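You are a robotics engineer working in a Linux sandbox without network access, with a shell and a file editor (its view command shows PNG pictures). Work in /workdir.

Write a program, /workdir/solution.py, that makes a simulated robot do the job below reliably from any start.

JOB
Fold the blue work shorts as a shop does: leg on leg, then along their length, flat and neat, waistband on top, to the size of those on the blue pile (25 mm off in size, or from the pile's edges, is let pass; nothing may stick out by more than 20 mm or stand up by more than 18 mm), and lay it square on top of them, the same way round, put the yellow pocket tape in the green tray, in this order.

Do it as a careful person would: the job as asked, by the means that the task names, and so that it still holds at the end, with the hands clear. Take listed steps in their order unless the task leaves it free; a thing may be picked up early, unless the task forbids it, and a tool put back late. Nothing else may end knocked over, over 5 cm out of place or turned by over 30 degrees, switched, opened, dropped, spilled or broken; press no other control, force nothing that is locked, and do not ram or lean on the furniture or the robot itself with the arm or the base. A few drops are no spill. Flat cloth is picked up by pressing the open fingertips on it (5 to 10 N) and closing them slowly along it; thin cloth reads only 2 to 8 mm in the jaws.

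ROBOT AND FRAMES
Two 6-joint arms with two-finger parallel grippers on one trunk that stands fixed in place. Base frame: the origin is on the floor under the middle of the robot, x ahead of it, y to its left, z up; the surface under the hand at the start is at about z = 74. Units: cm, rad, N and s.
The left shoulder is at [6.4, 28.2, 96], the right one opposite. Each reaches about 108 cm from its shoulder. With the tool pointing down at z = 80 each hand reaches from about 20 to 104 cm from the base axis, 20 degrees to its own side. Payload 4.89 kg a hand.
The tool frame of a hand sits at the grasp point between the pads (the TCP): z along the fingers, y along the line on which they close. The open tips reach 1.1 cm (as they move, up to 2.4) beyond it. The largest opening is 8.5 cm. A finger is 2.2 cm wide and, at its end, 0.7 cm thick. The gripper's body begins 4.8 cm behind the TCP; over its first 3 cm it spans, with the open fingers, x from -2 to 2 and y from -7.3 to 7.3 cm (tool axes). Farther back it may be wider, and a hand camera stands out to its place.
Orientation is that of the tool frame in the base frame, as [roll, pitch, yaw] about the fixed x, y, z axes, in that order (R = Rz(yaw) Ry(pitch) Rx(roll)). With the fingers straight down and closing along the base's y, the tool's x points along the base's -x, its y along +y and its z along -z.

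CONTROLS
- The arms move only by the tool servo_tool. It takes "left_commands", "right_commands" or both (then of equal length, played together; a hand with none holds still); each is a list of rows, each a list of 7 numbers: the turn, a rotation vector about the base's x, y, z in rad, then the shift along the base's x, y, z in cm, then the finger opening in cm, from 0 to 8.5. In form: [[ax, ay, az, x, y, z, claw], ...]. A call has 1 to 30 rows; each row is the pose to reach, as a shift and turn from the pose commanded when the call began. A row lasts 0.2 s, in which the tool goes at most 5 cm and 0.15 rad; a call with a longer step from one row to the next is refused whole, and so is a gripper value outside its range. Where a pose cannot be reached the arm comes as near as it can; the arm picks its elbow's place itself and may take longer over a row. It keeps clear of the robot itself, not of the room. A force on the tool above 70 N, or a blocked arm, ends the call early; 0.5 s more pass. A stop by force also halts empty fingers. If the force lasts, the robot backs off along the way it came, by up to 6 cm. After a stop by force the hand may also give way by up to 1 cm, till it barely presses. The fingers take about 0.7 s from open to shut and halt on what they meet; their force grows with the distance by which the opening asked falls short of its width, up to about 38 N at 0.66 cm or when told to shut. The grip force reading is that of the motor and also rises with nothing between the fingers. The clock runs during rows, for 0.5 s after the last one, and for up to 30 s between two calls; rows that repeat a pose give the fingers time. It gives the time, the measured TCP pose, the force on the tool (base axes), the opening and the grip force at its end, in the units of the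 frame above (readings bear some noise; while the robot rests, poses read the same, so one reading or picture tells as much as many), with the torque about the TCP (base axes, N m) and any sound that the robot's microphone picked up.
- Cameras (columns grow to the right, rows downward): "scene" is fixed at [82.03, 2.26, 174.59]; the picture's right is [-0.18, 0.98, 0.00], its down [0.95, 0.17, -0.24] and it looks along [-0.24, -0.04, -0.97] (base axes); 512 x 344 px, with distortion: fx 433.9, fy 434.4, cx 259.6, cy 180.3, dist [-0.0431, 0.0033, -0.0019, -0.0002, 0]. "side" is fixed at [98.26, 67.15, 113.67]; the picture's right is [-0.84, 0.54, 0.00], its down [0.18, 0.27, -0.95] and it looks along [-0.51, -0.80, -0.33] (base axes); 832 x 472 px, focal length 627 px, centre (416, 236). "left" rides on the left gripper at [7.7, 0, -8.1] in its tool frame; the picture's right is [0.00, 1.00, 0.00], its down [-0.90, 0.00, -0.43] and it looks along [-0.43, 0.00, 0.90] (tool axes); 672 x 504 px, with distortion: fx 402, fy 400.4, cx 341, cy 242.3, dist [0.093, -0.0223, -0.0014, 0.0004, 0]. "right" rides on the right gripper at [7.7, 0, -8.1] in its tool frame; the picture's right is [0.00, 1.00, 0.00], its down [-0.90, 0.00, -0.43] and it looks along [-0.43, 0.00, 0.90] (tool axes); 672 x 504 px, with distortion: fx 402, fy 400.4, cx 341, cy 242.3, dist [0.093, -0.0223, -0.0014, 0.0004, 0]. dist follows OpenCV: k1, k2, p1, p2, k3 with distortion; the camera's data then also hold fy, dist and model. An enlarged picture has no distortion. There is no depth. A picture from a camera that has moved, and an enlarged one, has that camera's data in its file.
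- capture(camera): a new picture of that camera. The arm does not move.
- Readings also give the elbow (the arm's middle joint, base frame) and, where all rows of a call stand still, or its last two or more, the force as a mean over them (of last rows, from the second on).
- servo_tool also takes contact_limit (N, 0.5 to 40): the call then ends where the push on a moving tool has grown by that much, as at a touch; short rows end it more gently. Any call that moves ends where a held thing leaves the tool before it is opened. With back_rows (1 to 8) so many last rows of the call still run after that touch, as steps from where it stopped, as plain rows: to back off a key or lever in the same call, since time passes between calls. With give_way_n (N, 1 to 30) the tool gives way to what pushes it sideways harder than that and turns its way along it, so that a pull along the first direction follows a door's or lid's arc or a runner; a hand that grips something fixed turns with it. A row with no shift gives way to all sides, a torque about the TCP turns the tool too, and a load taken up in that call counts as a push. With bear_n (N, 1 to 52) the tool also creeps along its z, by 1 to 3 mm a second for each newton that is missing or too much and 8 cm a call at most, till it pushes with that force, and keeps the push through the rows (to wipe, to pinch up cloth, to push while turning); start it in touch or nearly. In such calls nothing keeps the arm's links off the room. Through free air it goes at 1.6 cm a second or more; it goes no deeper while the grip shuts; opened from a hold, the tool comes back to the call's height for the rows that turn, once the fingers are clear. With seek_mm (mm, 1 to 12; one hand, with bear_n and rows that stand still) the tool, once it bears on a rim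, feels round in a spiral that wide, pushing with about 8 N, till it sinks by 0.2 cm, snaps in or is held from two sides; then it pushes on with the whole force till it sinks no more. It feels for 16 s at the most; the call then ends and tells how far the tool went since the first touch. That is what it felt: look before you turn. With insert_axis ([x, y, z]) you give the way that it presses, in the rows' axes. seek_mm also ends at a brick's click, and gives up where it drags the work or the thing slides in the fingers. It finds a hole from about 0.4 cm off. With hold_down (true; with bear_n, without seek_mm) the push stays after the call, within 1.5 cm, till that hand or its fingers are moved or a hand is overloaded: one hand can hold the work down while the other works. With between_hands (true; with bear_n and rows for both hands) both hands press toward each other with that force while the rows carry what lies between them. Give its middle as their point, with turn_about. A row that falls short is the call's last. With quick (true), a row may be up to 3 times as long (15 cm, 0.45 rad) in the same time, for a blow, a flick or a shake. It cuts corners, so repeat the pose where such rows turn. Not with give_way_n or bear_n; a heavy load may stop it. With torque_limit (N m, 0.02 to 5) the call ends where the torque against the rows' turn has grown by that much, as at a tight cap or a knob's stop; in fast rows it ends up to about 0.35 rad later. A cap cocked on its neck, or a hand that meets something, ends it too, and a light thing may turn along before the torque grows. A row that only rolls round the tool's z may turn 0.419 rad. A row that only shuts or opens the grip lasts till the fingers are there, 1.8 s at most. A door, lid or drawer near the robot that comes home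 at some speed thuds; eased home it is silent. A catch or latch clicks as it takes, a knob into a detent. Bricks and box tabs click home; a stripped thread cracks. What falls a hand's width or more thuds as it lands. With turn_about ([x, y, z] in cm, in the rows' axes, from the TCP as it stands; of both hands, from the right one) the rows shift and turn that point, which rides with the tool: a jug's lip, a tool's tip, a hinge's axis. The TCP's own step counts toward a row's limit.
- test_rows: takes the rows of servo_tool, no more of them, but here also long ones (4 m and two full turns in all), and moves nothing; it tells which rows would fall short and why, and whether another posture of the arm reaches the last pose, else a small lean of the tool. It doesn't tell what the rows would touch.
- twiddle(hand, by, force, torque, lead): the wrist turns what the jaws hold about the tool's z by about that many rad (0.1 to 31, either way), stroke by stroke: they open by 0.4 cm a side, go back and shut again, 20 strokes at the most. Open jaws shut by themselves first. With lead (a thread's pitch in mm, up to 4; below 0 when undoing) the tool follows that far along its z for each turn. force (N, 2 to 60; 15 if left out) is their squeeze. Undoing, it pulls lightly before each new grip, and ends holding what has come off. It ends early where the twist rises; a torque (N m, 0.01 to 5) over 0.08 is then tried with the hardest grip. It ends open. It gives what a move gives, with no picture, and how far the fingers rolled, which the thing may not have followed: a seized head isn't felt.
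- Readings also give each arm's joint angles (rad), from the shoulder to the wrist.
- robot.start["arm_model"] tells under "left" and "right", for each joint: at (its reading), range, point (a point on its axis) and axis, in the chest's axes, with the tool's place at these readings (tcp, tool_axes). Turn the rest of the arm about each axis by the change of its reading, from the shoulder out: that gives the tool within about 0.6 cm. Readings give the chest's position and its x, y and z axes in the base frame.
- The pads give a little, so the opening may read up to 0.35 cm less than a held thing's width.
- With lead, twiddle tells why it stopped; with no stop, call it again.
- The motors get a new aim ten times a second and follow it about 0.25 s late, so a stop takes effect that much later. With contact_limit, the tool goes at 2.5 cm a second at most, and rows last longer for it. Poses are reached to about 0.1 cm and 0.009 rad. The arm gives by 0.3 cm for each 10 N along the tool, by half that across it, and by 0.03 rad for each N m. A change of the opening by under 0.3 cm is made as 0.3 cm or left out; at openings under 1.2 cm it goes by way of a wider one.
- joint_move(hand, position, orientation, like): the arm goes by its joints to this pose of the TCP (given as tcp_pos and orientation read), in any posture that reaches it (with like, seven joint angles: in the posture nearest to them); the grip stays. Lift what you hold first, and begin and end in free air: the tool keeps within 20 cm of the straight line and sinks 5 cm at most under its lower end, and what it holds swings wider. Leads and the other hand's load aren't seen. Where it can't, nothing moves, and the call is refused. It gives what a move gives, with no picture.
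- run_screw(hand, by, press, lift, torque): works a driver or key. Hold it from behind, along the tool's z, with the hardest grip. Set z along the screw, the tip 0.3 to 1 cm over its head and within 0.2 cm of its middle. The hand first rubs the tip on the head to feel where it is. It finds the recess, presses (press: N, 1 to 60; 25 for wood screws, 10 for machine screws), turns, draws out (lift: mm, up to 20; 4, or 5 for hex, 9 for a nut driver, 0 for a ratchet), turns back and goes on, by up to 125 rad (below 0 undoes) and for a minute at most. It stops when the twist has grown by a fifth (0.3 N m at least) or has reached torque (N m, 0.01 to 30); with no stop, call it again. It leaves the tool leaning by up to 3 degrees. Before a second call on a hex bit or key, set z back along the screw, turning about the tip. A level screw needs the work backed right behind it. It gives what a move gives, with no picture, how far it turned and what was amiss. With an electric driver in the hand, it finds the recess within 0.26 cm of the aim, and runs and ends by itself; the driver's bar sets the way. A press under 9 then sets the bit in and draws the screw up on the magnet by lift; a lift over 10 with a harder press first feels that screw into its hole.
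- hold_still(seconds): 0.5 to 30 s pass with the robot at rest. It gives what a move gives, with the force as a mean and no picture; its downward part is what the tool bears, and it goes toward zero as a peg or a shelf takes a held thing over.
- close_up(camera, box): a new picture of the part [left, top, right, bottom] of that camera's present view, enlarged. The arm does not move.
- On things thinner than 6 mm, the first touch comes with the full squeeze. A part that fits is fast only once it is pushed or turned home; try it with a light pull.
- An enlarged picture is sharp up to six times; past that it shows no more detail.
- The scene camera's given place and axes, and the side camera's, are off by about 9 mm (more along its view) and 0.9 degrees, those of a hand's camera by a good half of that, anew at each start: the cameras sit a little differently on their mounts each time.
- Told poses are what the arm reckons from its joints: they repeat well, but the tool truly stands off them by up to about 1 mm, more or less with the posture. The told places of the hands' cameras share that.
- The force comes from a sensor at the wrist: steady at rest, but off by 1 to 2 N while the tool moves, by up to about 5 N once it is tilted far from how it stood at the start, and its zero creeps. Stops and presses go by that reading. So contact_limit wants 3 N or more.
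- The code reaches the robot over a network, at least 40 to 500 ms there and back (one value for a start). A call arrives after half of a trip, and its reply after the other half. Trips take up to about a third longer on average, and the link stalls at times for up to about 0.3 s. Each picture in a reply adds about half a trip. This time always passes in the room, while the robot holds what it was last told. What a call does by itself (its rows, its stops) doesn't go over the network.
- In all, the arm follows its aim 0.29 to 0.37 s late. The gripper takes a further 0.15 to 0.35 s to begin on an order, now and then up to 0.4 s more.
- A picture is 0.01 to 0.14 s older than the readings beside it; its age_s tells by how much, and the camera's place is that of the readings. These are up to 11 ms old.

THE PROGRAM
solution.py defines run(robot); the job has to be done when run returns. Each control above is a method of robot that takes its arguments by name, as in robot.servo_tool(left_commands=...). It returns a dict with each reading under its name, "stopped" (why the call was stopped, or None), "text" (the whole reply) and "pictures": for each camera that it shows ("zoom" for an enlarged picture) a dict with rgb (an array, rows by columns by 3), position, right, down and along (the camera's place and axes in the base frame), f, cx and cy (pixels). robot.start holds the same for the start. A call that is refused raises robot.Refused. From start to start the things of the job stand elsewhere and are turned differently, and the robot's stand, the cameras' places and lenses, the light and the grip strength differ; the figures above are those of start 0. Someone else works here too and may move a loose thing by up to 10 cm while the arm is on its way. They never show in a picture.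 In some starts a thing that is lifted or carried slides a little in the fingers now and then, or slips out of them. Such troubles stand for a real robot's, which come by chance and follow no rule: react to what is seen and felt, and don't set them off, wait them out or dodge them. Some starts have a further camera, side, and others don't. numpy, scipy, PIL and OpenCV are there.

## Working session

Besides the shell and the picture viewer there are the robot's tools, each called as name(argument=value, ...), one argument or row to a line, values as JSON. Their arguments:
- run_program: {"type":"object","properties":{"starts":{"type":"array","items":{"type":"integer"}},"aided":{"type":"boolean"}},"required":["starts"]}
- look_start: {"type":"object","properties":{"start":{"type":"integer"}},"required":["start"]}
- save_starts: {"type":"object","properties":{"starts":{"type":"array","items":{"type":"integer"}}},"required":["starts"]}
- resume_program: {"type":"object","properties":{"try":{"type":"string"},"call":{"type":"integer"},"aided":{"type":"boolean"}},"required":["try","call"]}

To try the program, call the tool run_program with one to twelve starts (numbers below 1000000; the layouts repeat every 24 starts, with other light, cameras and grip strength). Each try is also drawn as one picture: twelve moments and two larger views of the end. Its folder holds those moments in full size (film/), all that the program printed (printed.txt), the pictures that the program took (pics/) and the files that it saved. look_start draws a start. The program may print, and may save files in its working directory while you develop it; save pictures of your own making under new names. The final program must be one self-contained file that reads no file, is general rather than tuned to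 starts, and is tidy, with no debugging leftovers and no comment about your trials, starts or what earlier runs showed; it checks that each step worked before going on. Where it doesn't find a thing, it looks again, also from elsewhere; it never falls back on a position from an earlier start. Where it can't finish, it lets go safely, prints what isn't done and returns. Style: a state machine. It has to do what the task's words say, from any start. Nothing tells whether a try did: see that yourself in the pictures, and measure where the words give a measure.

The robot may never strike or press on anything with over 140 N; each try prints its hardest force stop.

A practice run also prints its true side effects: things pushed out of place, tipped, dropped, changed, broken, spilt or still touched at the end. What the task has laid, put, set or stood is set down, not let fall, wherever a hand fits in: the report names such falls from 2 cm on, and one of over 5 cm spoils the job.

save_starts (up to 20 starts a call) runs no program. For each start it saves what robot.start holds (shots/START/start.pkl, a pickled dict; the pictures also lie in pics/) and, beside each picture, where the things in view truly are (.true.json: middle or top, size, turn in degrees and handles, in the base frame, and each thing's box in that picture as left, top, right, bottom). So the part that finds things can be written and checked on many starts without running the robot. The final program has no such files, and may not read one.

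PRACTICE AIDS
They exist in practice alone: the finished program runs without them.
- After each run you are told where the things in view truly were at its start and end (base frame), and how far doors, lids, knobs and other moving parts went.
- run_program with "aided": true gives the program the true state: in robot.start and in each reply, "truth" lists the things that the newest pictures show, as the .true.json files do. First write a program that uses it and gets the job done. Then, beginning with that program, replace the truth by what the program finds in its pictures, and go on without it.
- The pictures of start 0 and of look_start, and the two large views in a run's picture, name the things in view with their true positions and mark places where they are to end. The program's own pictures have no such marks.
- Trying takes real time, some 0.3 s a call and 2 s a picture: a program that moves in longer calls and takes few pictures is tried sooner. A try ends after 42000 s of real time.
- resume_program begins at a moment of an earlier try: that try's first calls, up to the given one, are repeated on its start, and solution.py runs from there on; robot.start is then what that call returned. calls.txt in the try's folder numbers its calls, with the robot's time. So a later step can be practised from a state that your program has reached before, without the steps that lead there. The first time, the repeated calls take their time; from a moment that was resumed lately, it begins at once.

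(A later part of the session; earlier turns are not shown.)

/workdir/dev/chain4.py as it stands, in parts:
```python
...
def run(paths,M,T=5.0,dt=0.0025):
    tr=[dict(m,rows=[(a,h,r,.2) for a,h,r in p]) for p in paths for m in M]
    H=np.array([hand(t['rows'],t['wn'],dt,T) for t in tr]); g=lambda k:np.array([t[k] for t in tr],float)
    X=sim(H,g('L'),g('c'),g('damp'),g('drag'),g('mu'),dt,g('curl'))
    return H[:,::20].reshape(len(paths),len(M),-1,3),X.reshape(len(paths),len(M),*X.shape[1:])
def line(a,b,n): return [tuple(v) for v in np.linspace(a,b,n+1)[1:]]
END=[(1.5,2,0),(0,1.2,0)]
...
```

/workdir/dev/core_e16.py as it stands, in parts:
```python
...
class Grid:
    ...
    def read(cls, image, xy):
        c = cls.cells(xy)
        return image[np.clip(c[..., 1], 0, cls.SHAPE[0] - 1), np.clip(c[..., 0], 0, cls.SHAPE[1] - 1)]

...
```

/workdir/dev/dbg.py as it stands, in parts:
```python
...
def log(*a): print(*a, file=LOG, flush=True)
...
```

```bash
cd /workdir/dev; for f in chain3.py chain4.py chain5.py chain6.py; do echo "## $f"; cat $f; done; ls chain*; grep -n "rows 15\|rows 14\|rows 16" ../runs/018_start128/log.txt | head -20; grep -A1 "rows 1[456] " ../runs/018_start128/log.txt | cut -c1-260 | head -40
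```

```text
## chain3.py
from chain2 import *
import sys,cv2
M=[dict(wn=wn,c=c,damp=d,drag=dr,mu=mu,L=L,open=o) for wn,c,d,dr,mu,L,o in ((7,3.5,.3,0,.7,26,10),(7,4.5,1,0.005,.5,26,30),(12,3.5,.6,0,.7,26,10),(7,4,1,0.005,1.0,24,0),(9,4,.5,0,.7,18,-50))]
AF=-11.0
def rows(p,n):
    r=[(min(a,0),max(h,2),70,.2) for a,h in p.reshape(-1,2)]; last=np.array(r[-1]); 
    return r+[tuple(last+(np.array([AF,1.3,70,.2])-last)*s) for s in (1/3,2/3,1)]
def evaluate(Ps,n):
    R=[rows(p,n) for p in Ps]; H,X=batch([dict(m,rows=r) for r in R for m in M],0.2*len(R[0])+0.6,0.0025)
    end=X[:,-1,-1,0].reshape(len(Ps),-1); L=np.array([m['L'] for m in M]); peak=np.where(X[:,:,-1,1]<0.3,X[:,:,-1,0],-50).max(1).reshape(len(Ps),-1)
    early=np.where(X[:,:,-1,1]<0.8,np.maximum(-X[:,:,-1,0],0),0).max(1).reshape(len(Ps),-1)
    R=np.array(R); st=np.diff(R[:,:,:2],axis=1); over=np.maximum(np.linalg.norm(st,axis=2)-13,0).sum(1)
    far=np.maximum(R[:,1:,0],R[:,:-1,0]); over+=np.maximum(abs(st[:,:,0])-(7.5-0.35*far),0).sum(1)+np.maximum(R[:,:,1]-36,0).sum(1)
    short=AF+L-end
    return -short.mean(1)-0.7*short.max(1)+0.5*np.minimum(peak-(AF+L),4).min(1)-2*over-0.3*early.max(1),short,peak
if __name__=='__main__':
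    n=int(sys.argv[1]); rng=np.random.default_rng(0)
    init={4:[(-16,27),(-8,27),(0,24),(0,14),(-4,8)],6:[(0,28),(-7,28),(-16,28),(-8,27),(0,24),(0,14),(-4,8)]}[n]
    mu=np.ravel(init).astype(float); sd=np.full(len(mu),3.0)
    for it in range(16):
        Ps=mu+sd*rng.standard_normal((160,len(mu))); s,short,peak=evaluate(Ps,n); k=np.argsort(-np.nan_to_num(s,nan=-999))[:20]
        mu=Ps[k].mean(0); sd=0.6*Ps[k].std(0)+0.4*sd+0.02
    s,short,peak=evaluate(np.array([mu,np.ravel(init)]),n); print(np.round(np.array(rows(mu,n))[:,:2],1).tolist(),s.round(1),short.round(1),peak.round(1),sep='\n')
## chain4.py
"""sheet hanging from two corners, with a curled end: which spread paths lay it out?"""
import numpy as np, itertools
src=open('chain2.py').read().split("def batch")[0]
src=src.replace("def sim(H,L,c,damp,drag,mu,dt,n=9,keep=50):","def sim(H,L,c,damp,drag,mu,dt,curl,n=11,keep=20):")
src=src.replace("Q[:,0]+=2*EI/l[:,0]**4*np.radians(H[:,q,2])","Q[:,0]+=2*EI/l[:,0]**4*np.radians(H[:,q,2]); tq=EI/l[:,0]**4*np.radians(curl); Q[:,-1]+=tq; Q[:,-4]-=tq")
exec(src)
def run(paths,M,T=5.0,dt=0.0025):
    tr=[dict(m,rows=[(a,h,r,.2) for a,h,r in p]) for p in paths for m in M]
    H=np.array([hand(t['rows'],t['wn'],dt,T) for t in tr]); g=lambda k:np.array([t[k] for t in tr],float)
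    X=sim(H,g('L'),g('c'),g('damp'),g('drag'),g('mu'),dt,g('curl'))
    return H[:,::20].reshape(len(paths),len(M),-1,3),X.reshape(len(paths),len(M),*X.shape[1:])
def line(a,b,n): return [tuple(v) for v in np.linspace(a,b,n+1)[1:]]
END=[(1.5,2,0),(0,1.2,0)]
def e13(F,h=42): return [(F-22,h,25)]+line((F-22,h,25),(F,h,25),3)+line((F,h,25),(3,3.1,0),11)+END
def e14(F,h=47): return [(F-24,h,25)]+line((F-24,h,25),(F,h,25),4)+line((F,h,25),(F-16,h-14,17),4)+line((F-16,h-14,17),(3,3.1,0),8)+END
def fling(F,h=47,fwd=27,back=12,drop=((-2,-8),(-6,-17)),n=7):
    p=[(F-fwd+back,h,25)]; p+=line(p[-1],(F-fwd,h,25),3) if back else []; p+=line(p[-1],(F,h,25),3)
    p+=[(F+a,h+d,25) for a,d in drop]; return p+line(p[-1],(3,3.1,0),n)+END
def report(names,paths,M):
    H,X=run(paths,M); L=np.array([m['L'] for m in M])
    for name,h,x in zip(names,H,X):
        touch=np.argmax(x[:,:,-1,1]<0.2,1); k=np.arange(len(M)); xt=x[k,touch]; ang=np.degrees(np.arctan2(xt[:,-1,0]-xt[:,-3,0],xt[:,-3,1]-xt[:,-1,1]))
        short=L-x[:,-1,-1,0]; out=[]
        for l in sorted(set(L)):
            s=L==l; out.append('L%d ang %3.0f/%3.0f land %2.0f/%2.0f short %4.1f/%4.1f'%(l,ang[s].min(),np.median(ang[s]),xt[s,-1,0].min(),xt[s,-1,0].max(),np.median(short[s]),short[s].max()))
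        print('%-22s'%name,' | '.join(out),'far %.0f'%x[:,:,-1,0].max())
M=[dict(wn=wn,c=c,damp=d,drag=dr,mu=0.7,L=L,curl=cu) for L in (35,42,44) for (wn,c,d,dr),cu in itertools.product(((7,3.5,.3,0),(7,4.5,1,.005),(12,3.5,.6,0),(9,4,2,.005)),(0,-45))]
if __name__=='__main__':
    P={'e13 42':e13(48),'e13 47':e13(48,47),'e14':e14(48),'fling':fling(44),'fling noback':fling(44,back=0),'fling F38':fling(38),'fling soft':fling(44,drop=((-3,-5),(-7,-11)),n=8),
       'fling hard':fling(44,drop=((0,-10),(-2,-21))),'fling late':fling(44,drop=((0,-3),(-2,-12),(-6,-20)),n=6)}
    report(list(P),list(P.values()),M)
## chain5.py
from chain4 import *
import sys
F=float(sys.argv[1]); seed=int(sys.argv[2])
M=[dict(wn=wn,c=c,damp=d,drag=dr,mu=0.7,L=L,curl=-40) for L in (36,40,44) for (wn,c,d,dr) in ((7,3.5,.3,0),(7,4.5,1,.005),(11,3.5,.6,0),(9,4,2.5,.005))]
def path(p):
    h=min(p[0],51); back,fwd=np.clip(p[1],0,18),np.clip(p[2],10,28.5); out=[(F-fwd+back,h,25)]; out+=line(out[-1],(F-fwd,h,25),3); out+=line(out[-1],(F,h,25),3)
    for da,dh in p[3:].reshape(-1,2): out.append((out[-1][0]+np.clip(da,-9,0),max(out[-1][1]+np.clip(dh,-11,3),6),25))
    return out+line(out[-1],(3,3.1,0),5)+END
def score(Ps):
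    H,X=run([path(p) for p in Ps],M,T=4.3,dt=0.003); L=np.array([m['L'] for m in M])
    touch=np.argmax(X[...,-1,1]<0.2,2); i,j=np.indices(touch.shape); xt=X[i,j,touch]
    ang=np.degrees(np.arctan2(xt[...,-1,0]-xt[...,-3,0],xt[...,-3,1]-xt[...,-1,1])); short=L-X[:,:,-1,-1,0]
    after=np.arange(X.shape[2])>touch[...,None]; tuck=np.where(after,X[...,0].max(-1)-X[...,-1,0],0).max(-1)
    s=np.minimum(ang,35).mean(1)/10+np.sort(ang,1)[:,:3].mean(1)/10-short.mean(1)-0.3*short.max(1)-0.5*tuck.mean(1)-0.3*tuck.max(1)+0.2*np.minimum(xt[...,-1,0]-L,4).min(1)
    return np.nan_to_num(s,nan=-99),ang,short,tuck
rng=np.random.default_rng(seed); mu=np.array([48,12,27,-2,-5,-4,-8,-6,-7,-6,-5.]); sd=np.array([2,4,2]+[2.5]*8,float)
for it in range(11):
    Ps=mu+sd*rng.standard_normal((70,len(mu))); s=score(Ps)[0]; k=np.argsort(-s)[:10]; mu=Ps[k].mean(0); sd=0.6*Ps[k].std(0)+0.4*sd+0.02
s,ang,short,tuck=score(mu[None]); np.set_printoptions(precision=1,suppress=True,linewidth=200)
print(F,np.round(np.array(path(mu))[:,:2],1).tolist(),s,ang,short,tuck,sep='\n')
## chain6.py
from chain4 import *
M=[dict(wn=wn,c=c,damp=d,drag=dr,mu=0.7,L=L,curl=cu) for L in (32,37,42,44) for (wn,c,d,dr),cu in itertools.product(((7,3.5,.3,0),(7,4.5,1,.005),(12,3.5,.6,0),(9,4,2,.005)),(0,-35))]
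P={'opt44':fling(42,51,28.5,17.5,((-9,-7.5),(-14.5,-18.5),(-15,-29.5),(-23,-33)),5),
   'mean':fling(42,51,28.5,17.5,((-4,-6.5),(-11,-17.5),(-12,-28.5),(-20,-34.5)),5),
   'simple':fling(42,51,28.5,17.5,((-5,-7),(-10,-18),(-15,-29)),7),
   'simple49':fling(42,49,27,16,((-5,-6),(-10,-16.5),(-15,-27)),7),
   'simple F36':fling(36,51,28.5,17.5,((-4,-7),(-8,-18),(-12,-29)),7),
   'mild':fling(42,50,24,14,((-5,-7),(-10,-18),(-15,-29)),7),
   'noback':fling(42,50,28.5,0,((-5,-7),(-10,-18),(-15,-29)),7),
   'early':fling(42,51,28.5,17.5,((-6,-9),(-12,-20),(-16,-29)),7),
   }
report(list(P),list(P.values()),M)
chain.py
chain2.py
chain3.py
chain4.py
chain5.py
chain6.py
64:  #33 rows 14 wall 1508 t 66.2  L [ 77.7  35.6 126.8] F[-0.9  0.2 -0.7] o0.53 R [ 53.5  11.  126.7] F[ 1.9 -0.1 -0.5] o0.36
68:  #35 rows 15 wall 1629 t 72.1  L [84.1 31.3 77.8] F[-0.2 -2.6  4.9] o0.53 R [57.9  4.9 77.8] F[ 2.5 -0.1  4.6] o0.36
94:  #48 rows 15 wall 3049 t 100.0  L [90.7 36.7 77.7] F[-0.5 -1.5  1.7] o0.48 R [51.2  3.3 77.9] F[2.6 0.1 2.9] o0.44
128:  #65 rows 14 wall 4162 t 138.1  L [ 79.2  37.  126.7] F[-0.4  0.6 -1.3] o0.40 R [ 52.1   9.6 126.8] F[ 1.5  0.3 -0.4] o0.36
132:  #67 rows 15 wall 4372 t 145.5  L [88.  35.2 77.9] F[ 0.4 -2.   2.4] o0.40 R [54.   0.7 77.7] F[2.3 0.7 1.2] o0.36
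170:  #86 rows 15 wall 5361 t 191.7  L [87.7 35.  77.7] F[ 0.7 -0.8  1.8] o0.57 R [54.1  1.  77.7] F[ 2.8 -0.2  1.1] o0.44
196:  #99 rows 15 wall 5962 t 219.5  L [92.9 38.5 77.8] F[ 0.7 -1.6  4. ] o0.53 R [49.1  1.5 77.8] F[ 2.2 -0.4  3. ] o0.48
222:  #112 rows 15 wall 6737 t 246.8  L [89.  35.3 77.9] F[-0.1 -2.2  4.4] o0.61 R [52.9  4.7 77.7] F[ 2.1 -0.4  1.5] o0.44
  #33 rows 14 wall 1508 t 66.2  L [ 77.7  35.6 126.8] F[-0.9  0.2 -0.7] o0.53 R [ 53.5  11.  126.7] F[ 1.9 -0.1 -0.5] o0.36
       own [[85.5, 38.3, 111.3], [47.8, 10.5, 110.1], [49.8, 7.3, 98.8], [72.1, 27.4, 85.1]] neck [60.7, 15.0, 91.9] top 126.5 open 0.14
--
  #35 rows 15 wall 1629 t 72.1  L [84.1 31.3 77.8] F[-0.2 -2.6  4.9] o0.53 R [57.9  4.9 77.8] F[ 2.5 -0.1  4.6] o0.36
       own [[98.6, 28.7, 74.2], [51.8, 2.5, 74.2], [63.4, 0.5, 74.1], [93.2, 4.9, 75.3]] neck [75.0, -0.6, 74.3] top 80.7 open 0.39
--
  #48 rows 15 wall 3049 t 100.0  L [90.7 36.7 77.7] F[-0.5 -1.5  1.7] o0.48 R [51.2  3.3 77.9] F[2.6 0.1 2.9] o0.44
       own [[94.5, 35.8, 74.3], [50.4, 5.9, 70.3], [53.1, -1.2, 74.2], [78.4, 18.8, 75.0]] neck [60.5, 12.9, 74.4] top 79.3 open 0.28
--
  #65 rows 14 wall 4162 t 138.1  L [ 79.2  37.  126.7] F[-0.4  0.6 -1.3] o0.40 R [ 52.1   9.6 126.8] F[ 1.5  0.3 -0.4] o0.36
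       own [[51.8, 5.2, 111.3], [83.1, 39.7, 100.4], [78.9, 40.6, 111.3], [58.0, 18.0, 97.1]] neck [71.5, 27.5, 100.5] top 127.7 open 0.19
--
  #67 rows 15 wall 4372 t 145.5  L [88.  35.2 77.9] F[ 0.4 -2.   2.4] o0.40 R [54.   0.7 77.7] F[2.3 0.7 1.2] o0.36
       own [[56.1, -5.7, 74.2], [90.2, 36.2, 74.2], [89.2, 31.1, 74.4], [62.5, 13.4, 75.1]] neck [78.3, 22.0, 74.6] top 78.7 open 0.31
--
  #86 rows 15 wall 5361 t 191.7  L [87.7 35.  77.7] F[ 0.7 -0.8  1.8] o0.57 R [54.1  1.  77.7] F[ 2.8 -0.2  1.1] o0.44
       own [[56.9, -7.1, 74.1], [101.3, 31.0, 74.4], [94.5, 29.2, 74.9], [66.2, 13.8, 74.9]] neck [83.3, 20.4, 74.8] top 78.8 open 0.36
--
  #99 rows 15 wall 5962 t 219.5  L [92.9 38.5 77.8] F[ 0.7 -1.6  4. ] o0.53 R [49.1  1.5 77.8] F[ 2.2 -0.4  3. ] o0.48
       own [[48.0, 0.7, 74.4], [91.8, 41.5, 74.5], [96.4, 22.9, 75.7], [71.0, -3.0, 75.4]] neck [85.5, 8.1, 74.1] top 78.0 open 0.5
--
  #112 rows 15 wall 6737 t 246.8  L [89.  35.3 77.9] F[-0.1 -2.2  4.4] o0.61 R [52.9  4.7 77.7] F[ 2.1 -0.4  1.5] o0.44
       own [[79.2, -4.6, 74.5], [88.6, 36.2, 74.5], [69.2, 10.9, 74.6], [47.1, 1.2, 75.4]] neck [60.3, 4.3, 75.4] top 78.2 open 0.39
```

```bash
cd /workdir/dev; cat chain2.py | head -60; grep -n "def hand" -A14 chain.py
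```

```text
"""batched 2-D flap with a clamped root on a lagging hand"""
import numpy as np
def hand(rows,wn,dt,T,pre=0.0):
    "rows: (a, h, phi, duration); first row is the start"
    P=np.array(rows,float); tt=np.r_[0,np.cumsum(P[1:,3])]+pre
    t=np.arange(0,T,dt); ts=np.floor(t/0.1)*0.1+0.1
    from scipy.signal import lfilter
    aim=np.stack([np.interp(ts,tt,P[:,k]) for k in range(3)],1)-P[0,:3]; k=np.exp(-wn*dt)
    for _ in range(2): aim=lfilter([1-k],[1,-k],aim,axis=0)
    return aim+P[0,:3]
def sim(H,L,c,damp,drag,mu,dt,n=9,keep=50):
    "H: (N,T,3); angle coordinates"
    N,T,_=H.shape; l=(L/n)[:,None]*np.ones(n); EI=981*c**3
    tri=np.tril(np.ones((n,n)))  # node i = sum_{j<=i} l e_j
    m=np.ones(n); m[-1]=0.5; S=(m[:,None,None]*tri[:,:,None]*tri[:,None,:]).sum(0); W=tri.T@m
    th=np.zeros((N,n)); om=np.zeros((N,n)); acc=np.zeros_like(H); acc[:,1:-1]=np.diff(H,2,axis=1)/dt**2; vel=np.gradient(H,dt,axis=1)
    D=np.eye(n)-np.eye(n,k=-1); K=D.T@D; K[0,0]+=1.0; kb=(EI/l[:,0]**4)[:,None,None]*K; out=[]; anchor=np.zeros((N,n))
    for k in range(-int(0.8/dt),T):
        q=max(k,0); s,co=np.sin(th),np.cos(th); d=th[:,:,None]-th[:,None,:]
        x=H[:,q,0,None]+np.cumsum(l*s,1); z=H[:,q,1,None]-np.cumsum(l*co,1)
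        vx=vel[:,q,0,None]+np.cumsum(l*co*om,1); vz=vel[:,q,1,None]+np.cumsum(l*s*om,1)
        vn=vx*co+vz*s; dn=drag[:,None]*abs(vn)*vn; dm=damp[:,None] if k>=0 else 14.0
        fx=-acc[:,q,0,None]-dm*vx-dn*co; fz=-981-acc[:,q,1,None]-dm*vz-dn*s
        nrm=np.maximum(np.where(z<0,-z*2e4-np.minimum(vz,5)*120,0),0); ft=np.clip(-(x-anchor)*1e4-vx*60,-mu[:,None]*nrm,mu[:,None]*nrm)
        anchor=np.where(abs(ft)<mu[:,None]*nrm,anchor,x+ft/1e4); fx=fx+ft; fz=fz+nrm
        Q=(co*((fx*m)@tri)+s*((fz*m)@tri))/l-np.einsum('nij,nj->ni',S*np.sin(d),om**2)-np.einsum('nij,nj->ni',kb,th+0.012*om)
        Q[:,0]+=2*EI/l[:,0]**4*np.radians(H[:,q,2])
        om=om+dt*np.linalg.solve(S*np.cos(d)+dt*(0.012+dt)*kb,Q[...,None])[...,0]; th=th+dt*om
        if k>=0 and k%keep==0: out.append(np.stack([x,z],-1))
    return np.stack(out,1)
def batch(trials,T,dt=0.002):
    H=np.array([hand(t['rows'],t['wn'],dt,T) for t in trials]); H[...,2]+=np.array([t['open'] for t in trials])[:,None]
    g=lambda k:np.array([t[k] for t in trials],float)
    return H[:,::50],sim(H,g('L'),g('c'),g('damp'),g('drag'),g('mu'),dt)
def old(stride,dip):
    return [(-2*stride,29.5,70,0),(-stride,29.5,70,.2),(0,29.5,70,.2+max(stride-8,0)*0.04),(0,29.5-dip,70,.2),(0,20,70,.2)]
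if __name__=='__main__':
    import itertools
    V=((12,.3),(12,3.5),(12,7),(8,2),(14,2)); obs=np.array([0.8,2.8,6,7,-0.5])
    P=[dict(wn=wn,c=c,damp=d,drag=dr,mu=0.7,L=26,open=o) for wn,c,d,dr,o in itertools.product((7,10,14,20),(3.5,4.5,5.5),(0.3,1.0,2.0),(0,0.01),(10,40))]
    H,X=batch([dict(p,rows=old(*v)) for p in P for v in V],2.0)
    E=X[:,-1,-1,0].reshape(len(P),-1); st=(X[:,0,-1,0]-H[:,0,0]).reshape(len(P),-1)[:,0]
    for k in np.argsort(abs(E-obs).mean(1))[:14]: print(P[k],E[k].round(1),st[k].round(1),abs(E[k]-obs).mean().round(2))
3:def hand(rows,start,wn,dt,T):
4-    t=np.arange(0,T,dt); P=np.vstack([start,rows]); tt=np.arange(len(P))*0.2
5-    ts=np.floor(t/0.1)*0.1+0.05
6-    aim=np.c_[np.interp(ts,tt,P[:,0]),np.interp(ts,tt,P[:,1])]; x=np.array(start,float); v=np.zeros(2); out=[]
7-    for a in aim: v+=dt*(wn*wn*(a-x)-2*wn*v); x=x+dt*v; out.append(x)
8-    return np.array(out)
9-def flap(H,L,dt,damp=0.6,mu=0.6,c=3.0):
10-    n=int(L/2)+1; l=L/(n-1); x=H[0]+np.c_[np.zeros(n),-l*np.arange(n)]; v=np.zeros((n,2)); tr=[]; EI=981*c**3
11-    for h in H:
12-        k=np.zeros((n,2)); k[1:-1]=x[2:]-2*x[1:-1]+x[:-2]; f=np.zeros((n,2)); f[2:]-=k[1:-1]; f[1:-1]+=2*k[1:-1]; f[:-2]-=k[1:-1]
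13-        v+=dt*(f*EI/l**4-[0,981]-damp*v); p=x+dt*v; p[0]=h
14-        for it in range(14):
15-            for s in (0,1):
16-                d=p[s+1::2]-p[s:-1:2]; e=np.linalg.norm(d,axis=1,keepdims=True); cor=0.5*d*(e-l)/e; p[s:-1:2]+=cor; p[s+1::2]-=cor
17-            p[0]=h
```

```bash
cd /workdir/dev; cat > chain7.py <<'EOF'
from chain4 import *
import sys
M=[dict(wn=wn,c=c,damp=d,drag=dr,mu=0.7,L=L,curl=cu) for L,cu in ((36,-30),(41,0),(45,-30)) for (wn,c,d,dr) in ((7,3.5,.3,0),(7,4.5,1,.005),(11,3.5,.6,0),(9,4,2.5,.005))]
def path(p,F):
    p=p.reshape(-1,2); out=[(F+min(a,0),max(h,5),25) for a,h in p]
    return out+line(out[-1],(3,3.1,0),max(int((out[-1][0]-3)/5.0),2))+END
def evaluate(paths,F):
    H,X=run(paths,M,T=4.6,dt=0.003); L=np.array([m['L'] for m in M])
    touch=np.argmax(X[...,-1,1]<0.2,2); i,j=np.indices(touch.shape); xt=X[i,j,touch]
    ang=np.degrees(np.arctan2(xt[...,-1,0]-xt[...,-3,0],xt[...,-3,1]-xt[...,-1,1])); short=L-X[:,:,-1,-1,0]
    after=np.arange(X.shape[2])>touch[...,None]; tuck=np.where(after,X[...,0].max(-1)-X[...,-1,0],0).max(-1)
    peak=np.where(after,X[...,-1,0],-99).max(-1)-L
    return ang,short,tuck,peak
def score(Ps,F):
    paths=[path(p,F) for p in Ps]; ang,short,tuck,peak=evaluate(paths,F)
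    R=Ps.reshape(len(Ps),-1,2).copy(); R[...,0]=np.minimum(R[...,0],0); st=np.diff(R,axis=1); far=np.maximum(R[:,1:,0],R[:,:-1,0])
    over=np.maximum(np.linalg.norm(st,axis=2)-13.5,0).sum(1)+np.maximum(abs(st[:,:,0])-np.minimum(7.5-0.5*far,12),0).sum(1)+np.maximum(R[...,1]-54,0).sum(1)+np.maximum(-31-R[...,0],0).sum(1)+np.maximum(49.5-R[:,:4,1],0).sum(1)
    s=np.minimum(ang,45).mean(1)/20+np.minimum(np.sort(ang,1)[:,:3],45).mean(1)/20-short.mean(1)-0.4*short.max(1)-0.5*tuck.mean(1)-0.3*tuck.max(1)+0.3*np.minimum(peak,6).min(1)+0.2*np.minimum(peak,8).mean(1)-2*over
    return np.nan_to_num(s,nan=-99),ang,short,tuck,peak
np.set_printoptions(precision=1,suppress=True,linewidth=200)
INIT=np.array([(0,50),(-7,50),(-17,50),(-27,50),(-17,51),(-6,52),(0,48),(0,35),(0,21),(-1,10)],float).ravel()
if __name__=='__main__':
    F=float(sys.argv[1]); rng=np.random.default_rng(int(sys.argv[2])); mu=INIT.copy(); sd=np.full(len(mu),2.0)
    print(*[v[0] for v in score(mu[None],F)],sep='\n',flush=True)
    for it in range(12):
        Ps=mu+sd*rng.standard_normal((70,len(mu))); s=score(Ps,F)[0]; k=np.argsort(-s)[:10]; mu=Ps[k].mean(0); sd=0.6*Ps[k].std(0)+0.4*sd+0.02
    print(F,np.round(mu.reshape(-1,2),1).tolist(),*[v[0] for v in score(mu[None],F)],sep='\n')
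EOF
export OMP_NUM_THREADS=1 OPENBLAS_NUM_THREADS=1; (timeout 550 python chain7.py 22 0 > /tmp/c22.txt &  timeout 550 python chain7.py 31 1 > /tmp/c31.txt; wait); cat /tmp/c22.txt /tmp/c31.txt
```

```text
-45.110307798269055
[ 30.8  -6.6  34.5  -8.   67.9  15.8  90.3 -73.4  12.3 -22.2  31.9 -77.6]
[ 0.3  0.3  0.2  7.8  0.2  7.2  0.2 19.3 16.6 21.4  8.4 29.3]
[ 0.   2.3  0.   6.5  0.   7.4  0.  14.9  8.2 13.   5.2 20.5]
[  1.9   0.8   4.8  -7.2   4.5  -7.2   5.6 -19.   -7.9 -21.3  -2.9 -28.9]
22.0
[[-0.9, 52.5], [-7.6, 52.2], [-18.5, 51.5], [-24.9, 52.8], [-13.6, 53.3], [-4.1, 47.9], [1.5, 50.4], [-2.8, 38.2], [0.9, 25.4], [-0.6, 13.1]]
-25.03598142420936
[ 85.2   4.6  83.    4.2  90.4  70.1  90.   18.8  52.    1.3  42.1 -17.3]
[ 6.8  0.9  2.9  4.6  1.   0.3  0.2  1.5  0.2 13.7  0.2 23.1]
[ 0.   0.6  0.   3.3  0.   0.   0.   3.1  0.   8.2  0.  12.3]
[ -6.7  -0.9  -2.3  -4.6  -1.   -0.3   0.9  -1.5   2.2 -13.6   5.3 -22.4]
-34.483617079619584
[ 30.8  -6.6  34.5  -8.   67.9  15.8  90.3 -73.4  12.3 -22.2  31.9 -77.6]
[ 0.2  0.3  0.2  0.3  0.2  0.2  0.2 11.  16.6 12.6  8.4 21.5]
[ 0.   2.3  0.   6.5  0.   7.4  0.  14.9  8.2 13.   5.2 20.5]
[ 10.9   7.9  13.8   3.5  13.5   4.9  14.6 -10.    1.1 -12.3   6.1 -19.9]
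31.0
[[-0.2, 50.6], [-7.6, 50.8], [-18.2, 49.8], [-25.1, 52.0], [-13.3, 52.5], [-4.6, 45.3], [3.0, 48.7], [-3.7, 36.8], [-1.4, 24.0], [1.3, 13.1]]
-16.934581297507577
[ 87.4  14.1  90.3   6.2  89.3  39.9  88.9  13.8  30.5  -3.4  44.9 -15.7]
[ 0.2  0.3  0.2  0.3  0.2  0.2  0.2  0.2  0.2  8.1  0.2 17.4]
[ 0.   0.   0.   1.8  0.   0.   0.   7.4  0.   8.2  0.  12.3]
[  2.6   5.7   6.5   5.1   7.2   6.9   9.9   1.3  10.7  -7.2  14.2 -14.8]
```

```bash
cd /workdir/dev; cat > s19.py <<'EOF'
"""spread outcomes: reach, span, hanging depth, where the ends landed"""
import sys,re,glob,numpy as np
np.set_printoptions(precision=0,suppress=True,linewidth=200)
num=lambda s:np.array([float(v) for v in re.findall(r'-?\d+\.?\d*',s)])
for f in sorted(sum((glob.glob('/workdir/runs/%s*/log.txt'%r) for r in sys.argv[1].split(',')),[])):
    for blk in open(f).read().split('== '):
        if not blk.startswith('SPREAD'): continue
        C=re.findall(r'#(\d+) rows (\d+) .*? t ([\d.]+) .*?L (\[.*?\]).*?R (\[.*?\]).*\n(?:     !.*\n)*       own (.*?) neck (\[.*?\])',blk)
        if len(C)<4: continue
        L0,R0,L1,R1=num(C[1][3]),num(C[1][4]),num(C[2][3]),num(C[2][4]); b=(R1-L1)[:2]; span=np.linalg.norm(b); b/=span; a=np.array([-b[1],b[0]]); o=(L1+R1)[:2]/2
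        P0=np.vstack([num(C[1][5]).reshape(4,3),num(C[1][6])]); P1=np.vstack([num(C[-1][5]).reshape(4,3),num(C[-1][6])]); m=(L0+R0)/2
        print(f.split('/')[-2],'#'+C[2][0],'rows',C[2][1],'dt %.1f'%(float(C[2][2])-float(C[1][2])),'start %3.0f span %.0f'%((m[:2]-o)@a,span),'hang',m[2]-2-P0[:,2],'off',(P0[:,:2]-m[:2])@a,'lay',(P1[:,:2]-o)@a)
EOF
python s19.py 017,018
```

```text
017_start101 #43 rows 17 dt 4.4 start  15 span 40 hang [14.  9. 30. 36. 31.] off [ 5. -0.  5.  1.  4.] lay [14.  6. 31. 26. 29.]
017_start101 #59 rows 15 dt 4.0 start  14 span 57 hang [ 2. 41.  3. 19. 18.] off [ 2. -0.  1.  9.  2.] lay [ 2. 39.  2. 21. 18.]
017_start101 #69 rows 15 dt 4.1 start  14 span 58 hang [-1.  1. 44. 40. 43.] off [ 1.  2. -3. -4. -2.] lay [ 0.  2. 42. 38. 41.]
017_start101 #112 rows 14 dt 4.0 start  14 span 35 hang [11.  7. -1. 28.  9.] off [-0.  1. -1. -0.  2.] lay [ 9.  5. -2. 19. 10.]
017_start101 #122 rows 17 dt 4.5 start  15 span 46 hang [38. 15. 23.  6. 12.] off [ 2.  3. -4. -0. -2.] lay [33.  5. 19.  6. 10.]
017_start101 #132 rows 15 dt 4.0 start  14 span 58 hang [ 1.  3. 41. 40. 41.] off [ 1.  1.  3. -4.  0.] lay [ 0.  3. 40. 37. 39.]
017_start107 #36 rows 15 dt 4.1 start  17 span 40 hang [14.  8. 32. 36. 32.] off [5. 0. 4. 1. 4.] lay [13.  5. 35. 37. 34.]
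017_start107 #52 rows 15 dt 4.2 start  17 span 57 hang [ 2. 10. 27. 34. 32.] off [ 3. -0.  2.  7.  2.] lay [ 2. 11. 29. 35. 32.]
017_start107 #86 rows 15 dt 4.1 start  17 span 58 hang [ 1.  3. 39. 39. 38.] off [ 1.  4.  2.  0. -2.] lay [ 0.  3. 36. 38. 37.]
017_start107 #96 rows 15 dt 4.2 start  17 span 58 hang [-1. -3. 32. 36. 33.] off [-1. -1.  5.  5.  3.] lay [-1.  0. 33. 37. 35.]
017_start109 #35 rows 15 dt 4.1 start  16 span 39 hang [14. 13. 27. 36. 31.] off [8. 1. 3. 1. 3.] lay [15.  9. 24. 37. 31.]
017_start109 #45 rows 15 dt 4.0 start  16 span 56 hang [ 3. 41. -0. 20. 10.] off [ 1. -2.  2.  6.  3.] lay [-0. 38.  0. 22. 10.]
017_start109 #55 rows 15 dt 4.2 start  16 span 58 hang [ 1.  0. 41. 34. 38.] off [ 1.  3. -2. -4. -3.] lay [ 1.  2. 38. 27. 34.]
017_start109 #71 rows 15 dt 4.2 start  16 span 58 hang [17. -1. 39. 28. 34.] off [-4.  1.  1.  2.  2.] lay [13. -4. 36. 25. 31.]
017_start109 #81 rows 15 dt 4.0 start  16 span 58 hang [ 3.  2. 38. 33. 36.] off [2. 1. 5. 7. 5.] lay [ 3. -0. 38. 35. 37.]
017_start109 #91 rows 15 dt 4.0 start  17 span 58 hang [ 2.  0. 41. 38. 40.] off [ 2. -1.  3.  5.  2.] lay [-2. -1. 41. 38. 40.]
017_start96 #43 rows 15 dt 4.1 start  16 span 46 hang [14.  6. 34. 37. 33.] off [ 4. -2.  3.  2.  5.] lay [13.  2. 34. 38. 33.]
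017_start96 #59 rows 15 dt 4.5 start  16 span 47 hang [ 6. 45. 16. 13. 30.] off [ 4. -4.  2.  8.  4.] lay [ 5. 41. 13. 15. 28.]
017_start96 #69 rows 15 dt 4.4 start  17 span 58 hang [-0.  0. 41. 42. 42.] off [ 3.  1. -4. -0. -0.] lay [ 2. -2. 38. 39. 39.]
017_start96 #79 rows 15 dt 4.4 start  16 span 58 hang [-1. -0. 39. 40. 39.] off [ 0. -2.  4.  1.  1.] lay [ 0. -3. 38. 40. 39.]
017_start99 #43 rows 15 dt 4.2 start  16 span 51 hang [14.  1. 35. 37. 32.] off [ 5. -0.  4.  8. -5.] lay [12. -2. 32. 38. 24.]
017_start99 #53 rows 15 dt 4.1 start  16 span 58 hang [ 4.  1. 36. 36. 36.] off [-0.  0.  7.  5.  1.] lay [ 1. -3. 39. 37. 38.]
018_start102 #35 rows 15 dt 4.0 start  17 span 44 hang [13. 11. 31. 36. 32.] off [ 5. -2.  3. -1.  2.] lay [12.  8. 34. 38. 33.]
018_start102 #45 rows 15 dt 4.0 start  17 span 57 hang [ 2.  7. 28. 34. 32.] off [2. 1. 3. 4. 2.] lay [ 0.  5. 28. 35. 32.]
018_start102 #79 rows 15 dt 4.0 start  17 span 58 hang [ 2.  4. 40. 41. 40.] off [ 1. -1.  6.  1.  0.] lay [ 0.  0. 41. 41. 43.]
018_start102 #89 rows 15 dt 3.9 start  17 span 58 hang [-1.  2. 36. 38. 36.] off [0. 1. 6. 3. 0.] lay [-2. -1. 37. 38. 38.]
018_start102 #100 rows 15 dt 3.9 start  17 span 58 hang [-0.  2. 37. 38. 37.] off [0. 1. 6. 3. 2.] lay [-2. -0. 38. 39. 39.]
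018_start102 #141 rows 15 dt 4.0 start  16 span 47 hang [26.  8. 18. 11. 27.] off [ 4.  3.  5.  1. -3.] lay [20.  9. 16.  5. 20.]
018_start102 #151 rows 15 dt 3.9 start  16 span 40 hang [12.  4.  6. 29. 10.] off [ 3.  6. -2.  3.  4.] lay [ 7.  6.  2. 26.  9.]
018_start103 #35 rows 15 dt 3.9 start  -8 span 37 hang [12. 15. 24. 36. 30.] off [ 5. -4.  4. -0.  4.] lay [13.  1.  1. 25. 15.]
018_start103 #48 rows 15 dt 4.0 start  -9 span 53 hang [-1. 27. 16. 31. 25.] off [ 3. -3.  3.  2.  2.] lay [-24.  -4.  -2. -14.  -3.]
018_start110 #43 rows 14 dt 3.9 start  14 span 42 hang [14. 20. 24. 36. 31.] off [ 1. -3.  3. -2.  4.] lay [10. 15. 25. 39. 32.]
018_start125 #43 rows 14 dt 4.0 start  16 span 39 hang [13. 12. 29. 36. 31.] off [4. 2. 5. 2. 3.] lay [14. 10. 31. 39. 34.]
018_start125 #53 rows 14 dt 4.1 start  11 span 30 hang [43. 44. -1. -1.  0.] off [0. 5. 3. 3. 2.] lay [35. 36. -1. -2.  4.]
018_start125 #63 rows 15 dt 4.4 start  11 span 58 hang [ 1. -2. 40. 40. 38.] off [ 1.  2. -4. -5. -4.] lay [ 1. -3. 36. 37. 36.]
018_start128 #35 rows 15 dt 3.9 start  -7 span 37 hang [13. 15. 27. 36. 31.] off [ 5. -3.  2. -2.  3.] lay [12. -3.  7. 25. 16.]
018_start128 #48 rows 15 dt 3.9 start  -8 span 52 hang [ 1. 22. 16. 31. 24.] off [ 3. -3. -2.  3.  1.] lay [ 2. -2.  5.  6. -1.]
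018_start128 #67 rows 15 dt 4.0 start  -7 span 48 hang [13. 25. 15. 25. 22.] off [ 3.  3. -0. -2.  1.] lay [ 7.  1.  4. -3.  2.]
018_start128 #86 rows 15 dt 4.1 start  -7 span 48 hang [10. 20. 12. 25. 20.] off [4. 6. 3. 2. 2.] lay [ 8. 13.  9. -0.  7.]
018_start128 #99 rows 15 dt 4.0 start  -9 span 57 hang [ 1.  4. 33. 34. 33.] off [ 2. -1. -1. -3. -5.] lay [-0. -3. 14. 18. 18.]
018_start128 #112 rows 15 dt 3.9 start  -8 span 47 hang [44.  3. 19.  6.  5.] off [-4.  1.  3.  5.  4.] lay [ 16.  -9. -17.  -6.  -5.]
018_start98 #43 rows 17 dt 4.7 start   9 span 53 hang [14.  1. 36. 38. 34.] off [ 3. -1.  1.  2.  3.] lay [13. -2. 23. 23. 22.]
018_start98 #53 rows 15 dt 4.1 start  17 span 58 hang [ 1.  1. 39. 39. 40.] off [1. 0. 4. 6. 0.] lay [-0. 10. 40. 40. 41.]
```

```bash
cd /workdir/dev; cat > chain8.py <<'EOF'
from chain4 import *
np.set_printoptions(precision=0,suppress=True,linewidth=200)
def oldp(F):
    p=[(F+a,h,25) for a,h in ((-28.5,50.5),(-19,50.5),(-9.5,50.5),(0,50.5),(-5,43.5),(-10,32.5),(-15,21.5))]
    return p+line(p[-1],(3,3.1,0),7)+END
OBS=[(21,36,25),(21,33.5,17),(21,31,16),(21,25,2),(39.5,40,36.5),(42.5,42,40),(45,41,39.5),(39.5,43.5,35.5)]
P=[dict(wn=wn,c=c,damp=d,drag=dr,mu=0.7,curl=0) for wn,c,d,dr in itertools.product((7,10,14),(3,4.5),(0.2,0.8,1.6,3),(0,0.005,0.015))]
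E=[]
for F,L,_ in OBS:
    H,X=run([oldp(F)],[dict(m,L=L) for m in P],T=4.0,dt=0.003); E.append(X[0,:,-1,-1,0])
E=np.array(E).T; obs=np.array([o[2] for o in OBS]); print(obs)
for k in np.argsort(abs(E-obs).mean(1))[:24]: print([P[k][n] for n in ('wn','c','damp','drag')],E[k],abs(E[k]-obs).mean().round(1))
print('worst'); 
for k in np.argsort(abs(E-obs).mean(1))[-6:]: print([P[k][n] for n in ('wn','c','damp','drag')],E[k],abs(E[k]-obs).mean().round(1))
EOF
OMP_NUM_THREADS=1 python chain8.py
```

```text
[25. 17. 16.  2. 36. 40. 40. 36.]
[7, 3, 1.6, 0.015] [22. 18. 15.  5. 40. 42. 41. 35.] 1.8
[7, 3, 3, 0] [23. 19. 16.  7. 40. 42. 41. 35.] 2.0
[7, 3, 3, 0.005] [23. 20. 17.  7. 40. 42. 41. 35.] 2.2
[10, 3, 3, 0] [23. 21. 17.  8. 40. 42. 41. 35.] 2.4
[10, 3, 3, 0.005] [24. 21. 17.  9. 40. 42. 41. 35.] 2.5
[14, 4.5, 0.2, 0.015] [22. 18. 15.  2. 40. 42. 41. 43.] 2.5
[14, 3, 3, 0] [23. 21. 17.  9. 40. 42. 41. 35.] 2.5
[14, 3, 0.2, 0.015] [22. 17. 13.  2. 40. 42. 41. 43.] 2.6
[10, 3, 1.6, 0] [22. 17. 14.  3. 40. 42. 41. 43.] 2.6
[7, 3, 1.6, 0.005] [22. 17. 14.  3. 40. 42. 41. 43.] 2.6
[14, 4.5, 1.6, 0] [23. 19. 15.  4. 40. 42. 41. 43.] 2.6
[10, 4.5, 1.6, 0] [22. 18. 15.  3. 40. 42. 41. 43.] 2.6
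[10, 3, 0.8, 0.015] [22. 18. 14.  4. 40. 42. 41. 43.] 2.7
[14, 3, 1.6, 0] [22. 18. 14.  4. 40. 42. 41. 43.] 2.7
[14, 4.5, 0.8, 0.015] [23. 20. 16.  5. 40. 42. 41. 43.] 2.7
[14, 3, 3, 0.005] [23. 21. 18. 10. 40. 42. 41. 35.] 2.7
[10, 3, 1.6, 0.005] [22. 18. 15.  5. 40. 42. 41. 43.] 2.7
[10, 4.5, 0.8, 0.005] [21. 17. 13.  1. 40. 42. 41. 43.] 2.7
[10, 4.5, 1.6, 0.005] [23. 19. 16.  5. 40. 42. 41. 43.] 2.7
[10, 4.5, 0.8, 0.015] [22. 18. 15.  4. 40. 42. 41. 43.] 2.7
[10, 4.5, 0.2, 0.015] [21. 17. 14.  3. 40. 42. 41. 43.] 2.8
[7, 4.5, 1.6, 0.005] [21. 18. 15.  5. 40. 42. 41. 43.] 2.8
[14, 4.5, 1.6, 0.005] [23. 20. 16.  5. 40. 42. 41. 43.] 2.8
[7, 3, 1.6, 0] [20. 17. 13.  2. 40. 42. 41. 43.] 2.8
worst
[10, 4.5, 0.2, 0] [17. 14.  9. -1. 40. 42. 41. 43.] 4.4
[7, 3, 0.2, 0.005] [17. 13.  9.  1. 40. 42. 41. 43.] 4.4
[14, 4.5, 0.2, 0] [17. 14.  8. -2. 40. 42. 41. 43.] 4.5
[14, 3, 0.2, 0] [16. 11.  7.  0. 40. 42. 41. 43.] 5.0
[10, 3, 0.2, 0] [16. 11.  8. -1. 40. 42. 41. 43.] 5.0
[7, 3, 0.2, 0] [15. 11.  7.  1. 40. 42. 41. 43.] 5.1
```

```bash
cd /workdir/dev; cat > chain9.py <<'EOF'
import chain7
from chain7 import *
chain7.M=[dict(wn=wn,c=c,damp=d,drag=dr,mu=0.7,L=L,curl=cu) for L,cu in ((34,-20),(38,0),(42,-20)) for (wn,c,d,dr) in ((7,3,1.6,.015),(10,3,3,0),(14,4.5,.2,.015),(9,4,1.6,0.002))]
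if __name__=='__main__':
    F=float(sys.argv[1]); rng=np.random.default_rng(int(sys.argv[2]))
    mu=np.array([(0,51),(-7,51),(-18,51),(-29,51),(-18,52),(-7,50),(0,48),(0,38),(0,25),(0,13)],float).ravel(); sd=np.full(len(mu),2.0)
    print(*[v[0] for v in score(mu[None],F)],sep='\n',flush=True)
    for it in range(16):
        Ps=mu+sd*rng.standard_normal((70,len(mu))); s=score(Ps,F)[0]; k=np.argsort(-s)[:10]; mu=Ps[k].mean(0); sd=0.55*Ps[k].std(0)+0.45*sd+0.05
    print(F,np.round(mu.reshape(-1,2),1).tolist(),*[v[0] for v in score(mu[None],F)],sep='\n')
EOF
export OMP_NUM_THREADS=1 OPENBLAS_NUM_THREADS=1; (timeout 570 python chain9.py 23 0 > /tmp/c22.txt &  timeout 570 python chain9.py 31 1 > /tmp/c31.txt; wait); cat /tmp/c22.txt /tmp/c31.txt
```

```text
-27.580287836949744
[ 33.8  41.5  32.2  23.4  17.3  14.3  65.2  74.4 -61.2 -69.8   9.3   6.5]
[ 0.3  0.2  0.3  0.3  2.7  7.2  0.2  0.2 23.1 23.1  0.2  9.2]
[ 0.   0.   0.   0.   2.8  3.5  0.   0.  11.5 11.5  3.8  7.6]
[ -0.3   1.1   3.4   2.8  -2.5  -4.2   5.1   3.2 -18.6 -18.1   2.7  -8.1]
23.0
[[-2.3, 52.8], [-8.8, 53.2], [-20.2, 50.8], [-25.7, 51.8], [-14.2, 51.8], [-4.8, 43.7], [2.3, 52.3], [-5.3, 41.3], [1.5, 29.8], [3.6, 18.0]]
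-7.837963923018415
[88.  92.1 86.7 79.5 89.6 62.5 84.5 83.2 18.4 15.9 91.4 90.7]
[8.1 5.4 3.9 5.4 6.8 4.4 0.5 3.8 6.8 4.5 0.2 0.2]
[0.  0.  0.  0.  0.  0.  0.  0.  1.4 1.5 0.  0. ]
[-8.  -4.5 -3.7 -4.9 -6.7 -4.4 -0.5 -3.6 -6.8 -4.5  0.1 -0.2]
-22.9064096754541
[ 33.8  41.5  32.2  23.4  17.3  14.3  65.2  74.4 -61.2 -69.8   9.3   6.5]
[ 0.2  0.2  0.3  0.3  0.2  7.2  0.2  0.2 23.1 23.1  0.2  0.2]
[ 0.   0.   0.   0.   2.8  3.5  0.   0.  11.5 11.5  3.8  7.6]
[  7.4   9.1  11.4  10.8   5.4   3.8  13.1  11.2 -10.6 -10.1   9.7   1.2]
31.0
[[-1.2, 50.6], [-7.7, 52.0], [-18.4, 51.3], [-26.9, 51.6], [-16.3, 52.0], [-6.2, 44.8], [2.5, 51.9], [-6.8, 42.2], [-2.9, 29.8], [2.3, 17.5]]
3.414387555233364
[85.9 89.3 39.9 42.4 54.7 50.8 68.5 89.1 19.4 27.2 87.6 55.7]
[0.2 0.2 0.3 0.3 0.2 0.2 0.2 0.2 0.2 0.2 0.2 0.2]
[0.  0.  0.  0.  0.  0.  0.  0.  0.2 0.7 0.  0. ]
[-0.1  2.8  2.9  1.4  0.7  3.1  5.   3.6  0.6  2.3  6.4  4.8]
```

```bash
cd /workdir/dev; cat > chain10.py <<'EOF'
import chain7
from chain7 import *
chain7.M=[dict(wn=wn,c=c,damp=d,drag=dr,mu=0.7,L=L,curl=cu) for L,cu in ((35,-20),(39,0),(42,-20)) for (wn,c,d,dr) in ((7,3,1.6,.015),(10,3,3,0),(14,4.5,.2,.015),(9,4,1.6,0.002))]
def sc(Ps,F,w):
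    R=Ps.reshape(len(Ps),-1,2).copy(); R[...,0]=np.minimum(R[...,0],0); d2=np.diff(R[:,4:],2,axis=1)
    out=list(score(Ps,F)); out[0]=out[0]-w*(np.maximum(abs(d2)-7,0)).sum((1,2)); return out
if __name__=='__main__':
    F=float(sys.argv[1]); rng=np.random.default_rng(int(sys.argv[2])); w=float(sys.argv[3])
    mu=np.array([(0,52),(-7.5,52),(-18.5,52),(-28,52),(-17,50),(-6.5,48),(0,48),(-2,41),(-2,29),(0,17)],float).ravel(); sd=np.full(len(mu),1.8)
    print(*[v[0] for v in sc(mu[None],F,w)],sep='\n',flush=True)
    for it in range(15):
        Ps=mu+sd*rng.standard_normal((70,len(mu))); s=sc(Ps,F,w)[0]; k=np.argsort(-s)[:10]; mu=Ps[k].mean(0); sd=0.55*Ps[k].std(0)+0.45*sd+0.05
    print(F,np.round(mu.reshape(-1,2),1).tolist(),*[v[0] for v in sc(mu[None],F,w)],sep='\n')
EOF
export OMP_NUM_THREADS=1 OPENBLAS_NUM_THREADS=1; (timeout 570 python chain10.py 29 0 0.5 > /tmp/c22.txt &  timeout 570 python chain10.py 32 1 1.0 > /tmp/c31.txt; wait); cat /tmp/c22.txt /tmp/c31.txt
```

```text
-14.072719900058962
[ 17.   23.1  91.   89.7  30.1  29.6  88.4  46.    3.5 -48.8  45.6  20.2]
[ 0.2  0.2  0.3  0.3  0.2  0.2  0.2  0.2 15.5 15.5  0.2  0.2]
[0.  0.  0.  0.  0.  0.  0.  0.  7.6 7.6 0.  1.7]
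[ 1.8  4.5  3.4  3.3  0.6  2.7  5.7  5.7 -8.6 -7.4  7.8  6.4]
29.0
[[-1.8, 51.3], [-8.2, 52.6], [-18.6, 51.1], [-24.6, 51.5], [-13.1, 52.7], [-4.0, 47.5], [2.0, 48.6], [-4.1, 43.1], [-2.6, 31.0], [-1.0, 19.1]]
0.5462135831232566
[91.9 90.9 81.4 47.9 56.3 56.5 90.2 77.9 23.  17.3 37.8 51.2]
[1.6 0.2 0.3 0.3 1.1 0.2 0.2 0.2 0.5 0.2 0.2 0.2]
[0.  0.  0.  0.  0.  0.  0.  0.  1.2 2.4 0.  0. ]
[-1.6  0.8  0.4  0.1 -1.1  0.7  1.9  1.5 -0.5  2.   4.6  2.5]
-13.416101973483478
[ 17.   23.1  91.   89.7  30.1  29.6  88.4  46.    3.5 -48.8  45.6  20.2]
[ 0.2  0.2  0.3  0.3  0.2  0.2  0.2  0.2 15.5 15.5  0.2  0.2]
[0.  0.  0.  0.  0.  0.  0.  0.  7.6 7.6 0.  1.7]
[ 4.8  7.5  6.4  6.3  3.6  5.7  8.7  8.7 -5.6 -4.4 10.8  9.4]
32.0
[[-1.4, 52.1], [-8.4, 51.0], [-19.2, 51.6], [-24.3, 51.7], [-13.3, 51.2], [-4.1, 48.1], [0.6, 48.5], [-3.7, 43.1], [-4.1, 31.5], [-1.9, 19.9]]
1.9442070554587136
[40.8 53.5 51.9 36.2 50.6 50.2 77.  75.7 23.1 18.4 35.7 46.2]
[0.2 0.2 0.3 0.3 0.2 0.2 0.2 0.2 0.2 0.2 0.2 0.2]
[0.  0.  0.  0.  0.  0.  0.  0.  1.2 2.3 0.  0. ]
[0.4 2.9 1.5 1.6 1.3 3.2 3.2 3.1 1.4 3.9 6.3 4.9]
```

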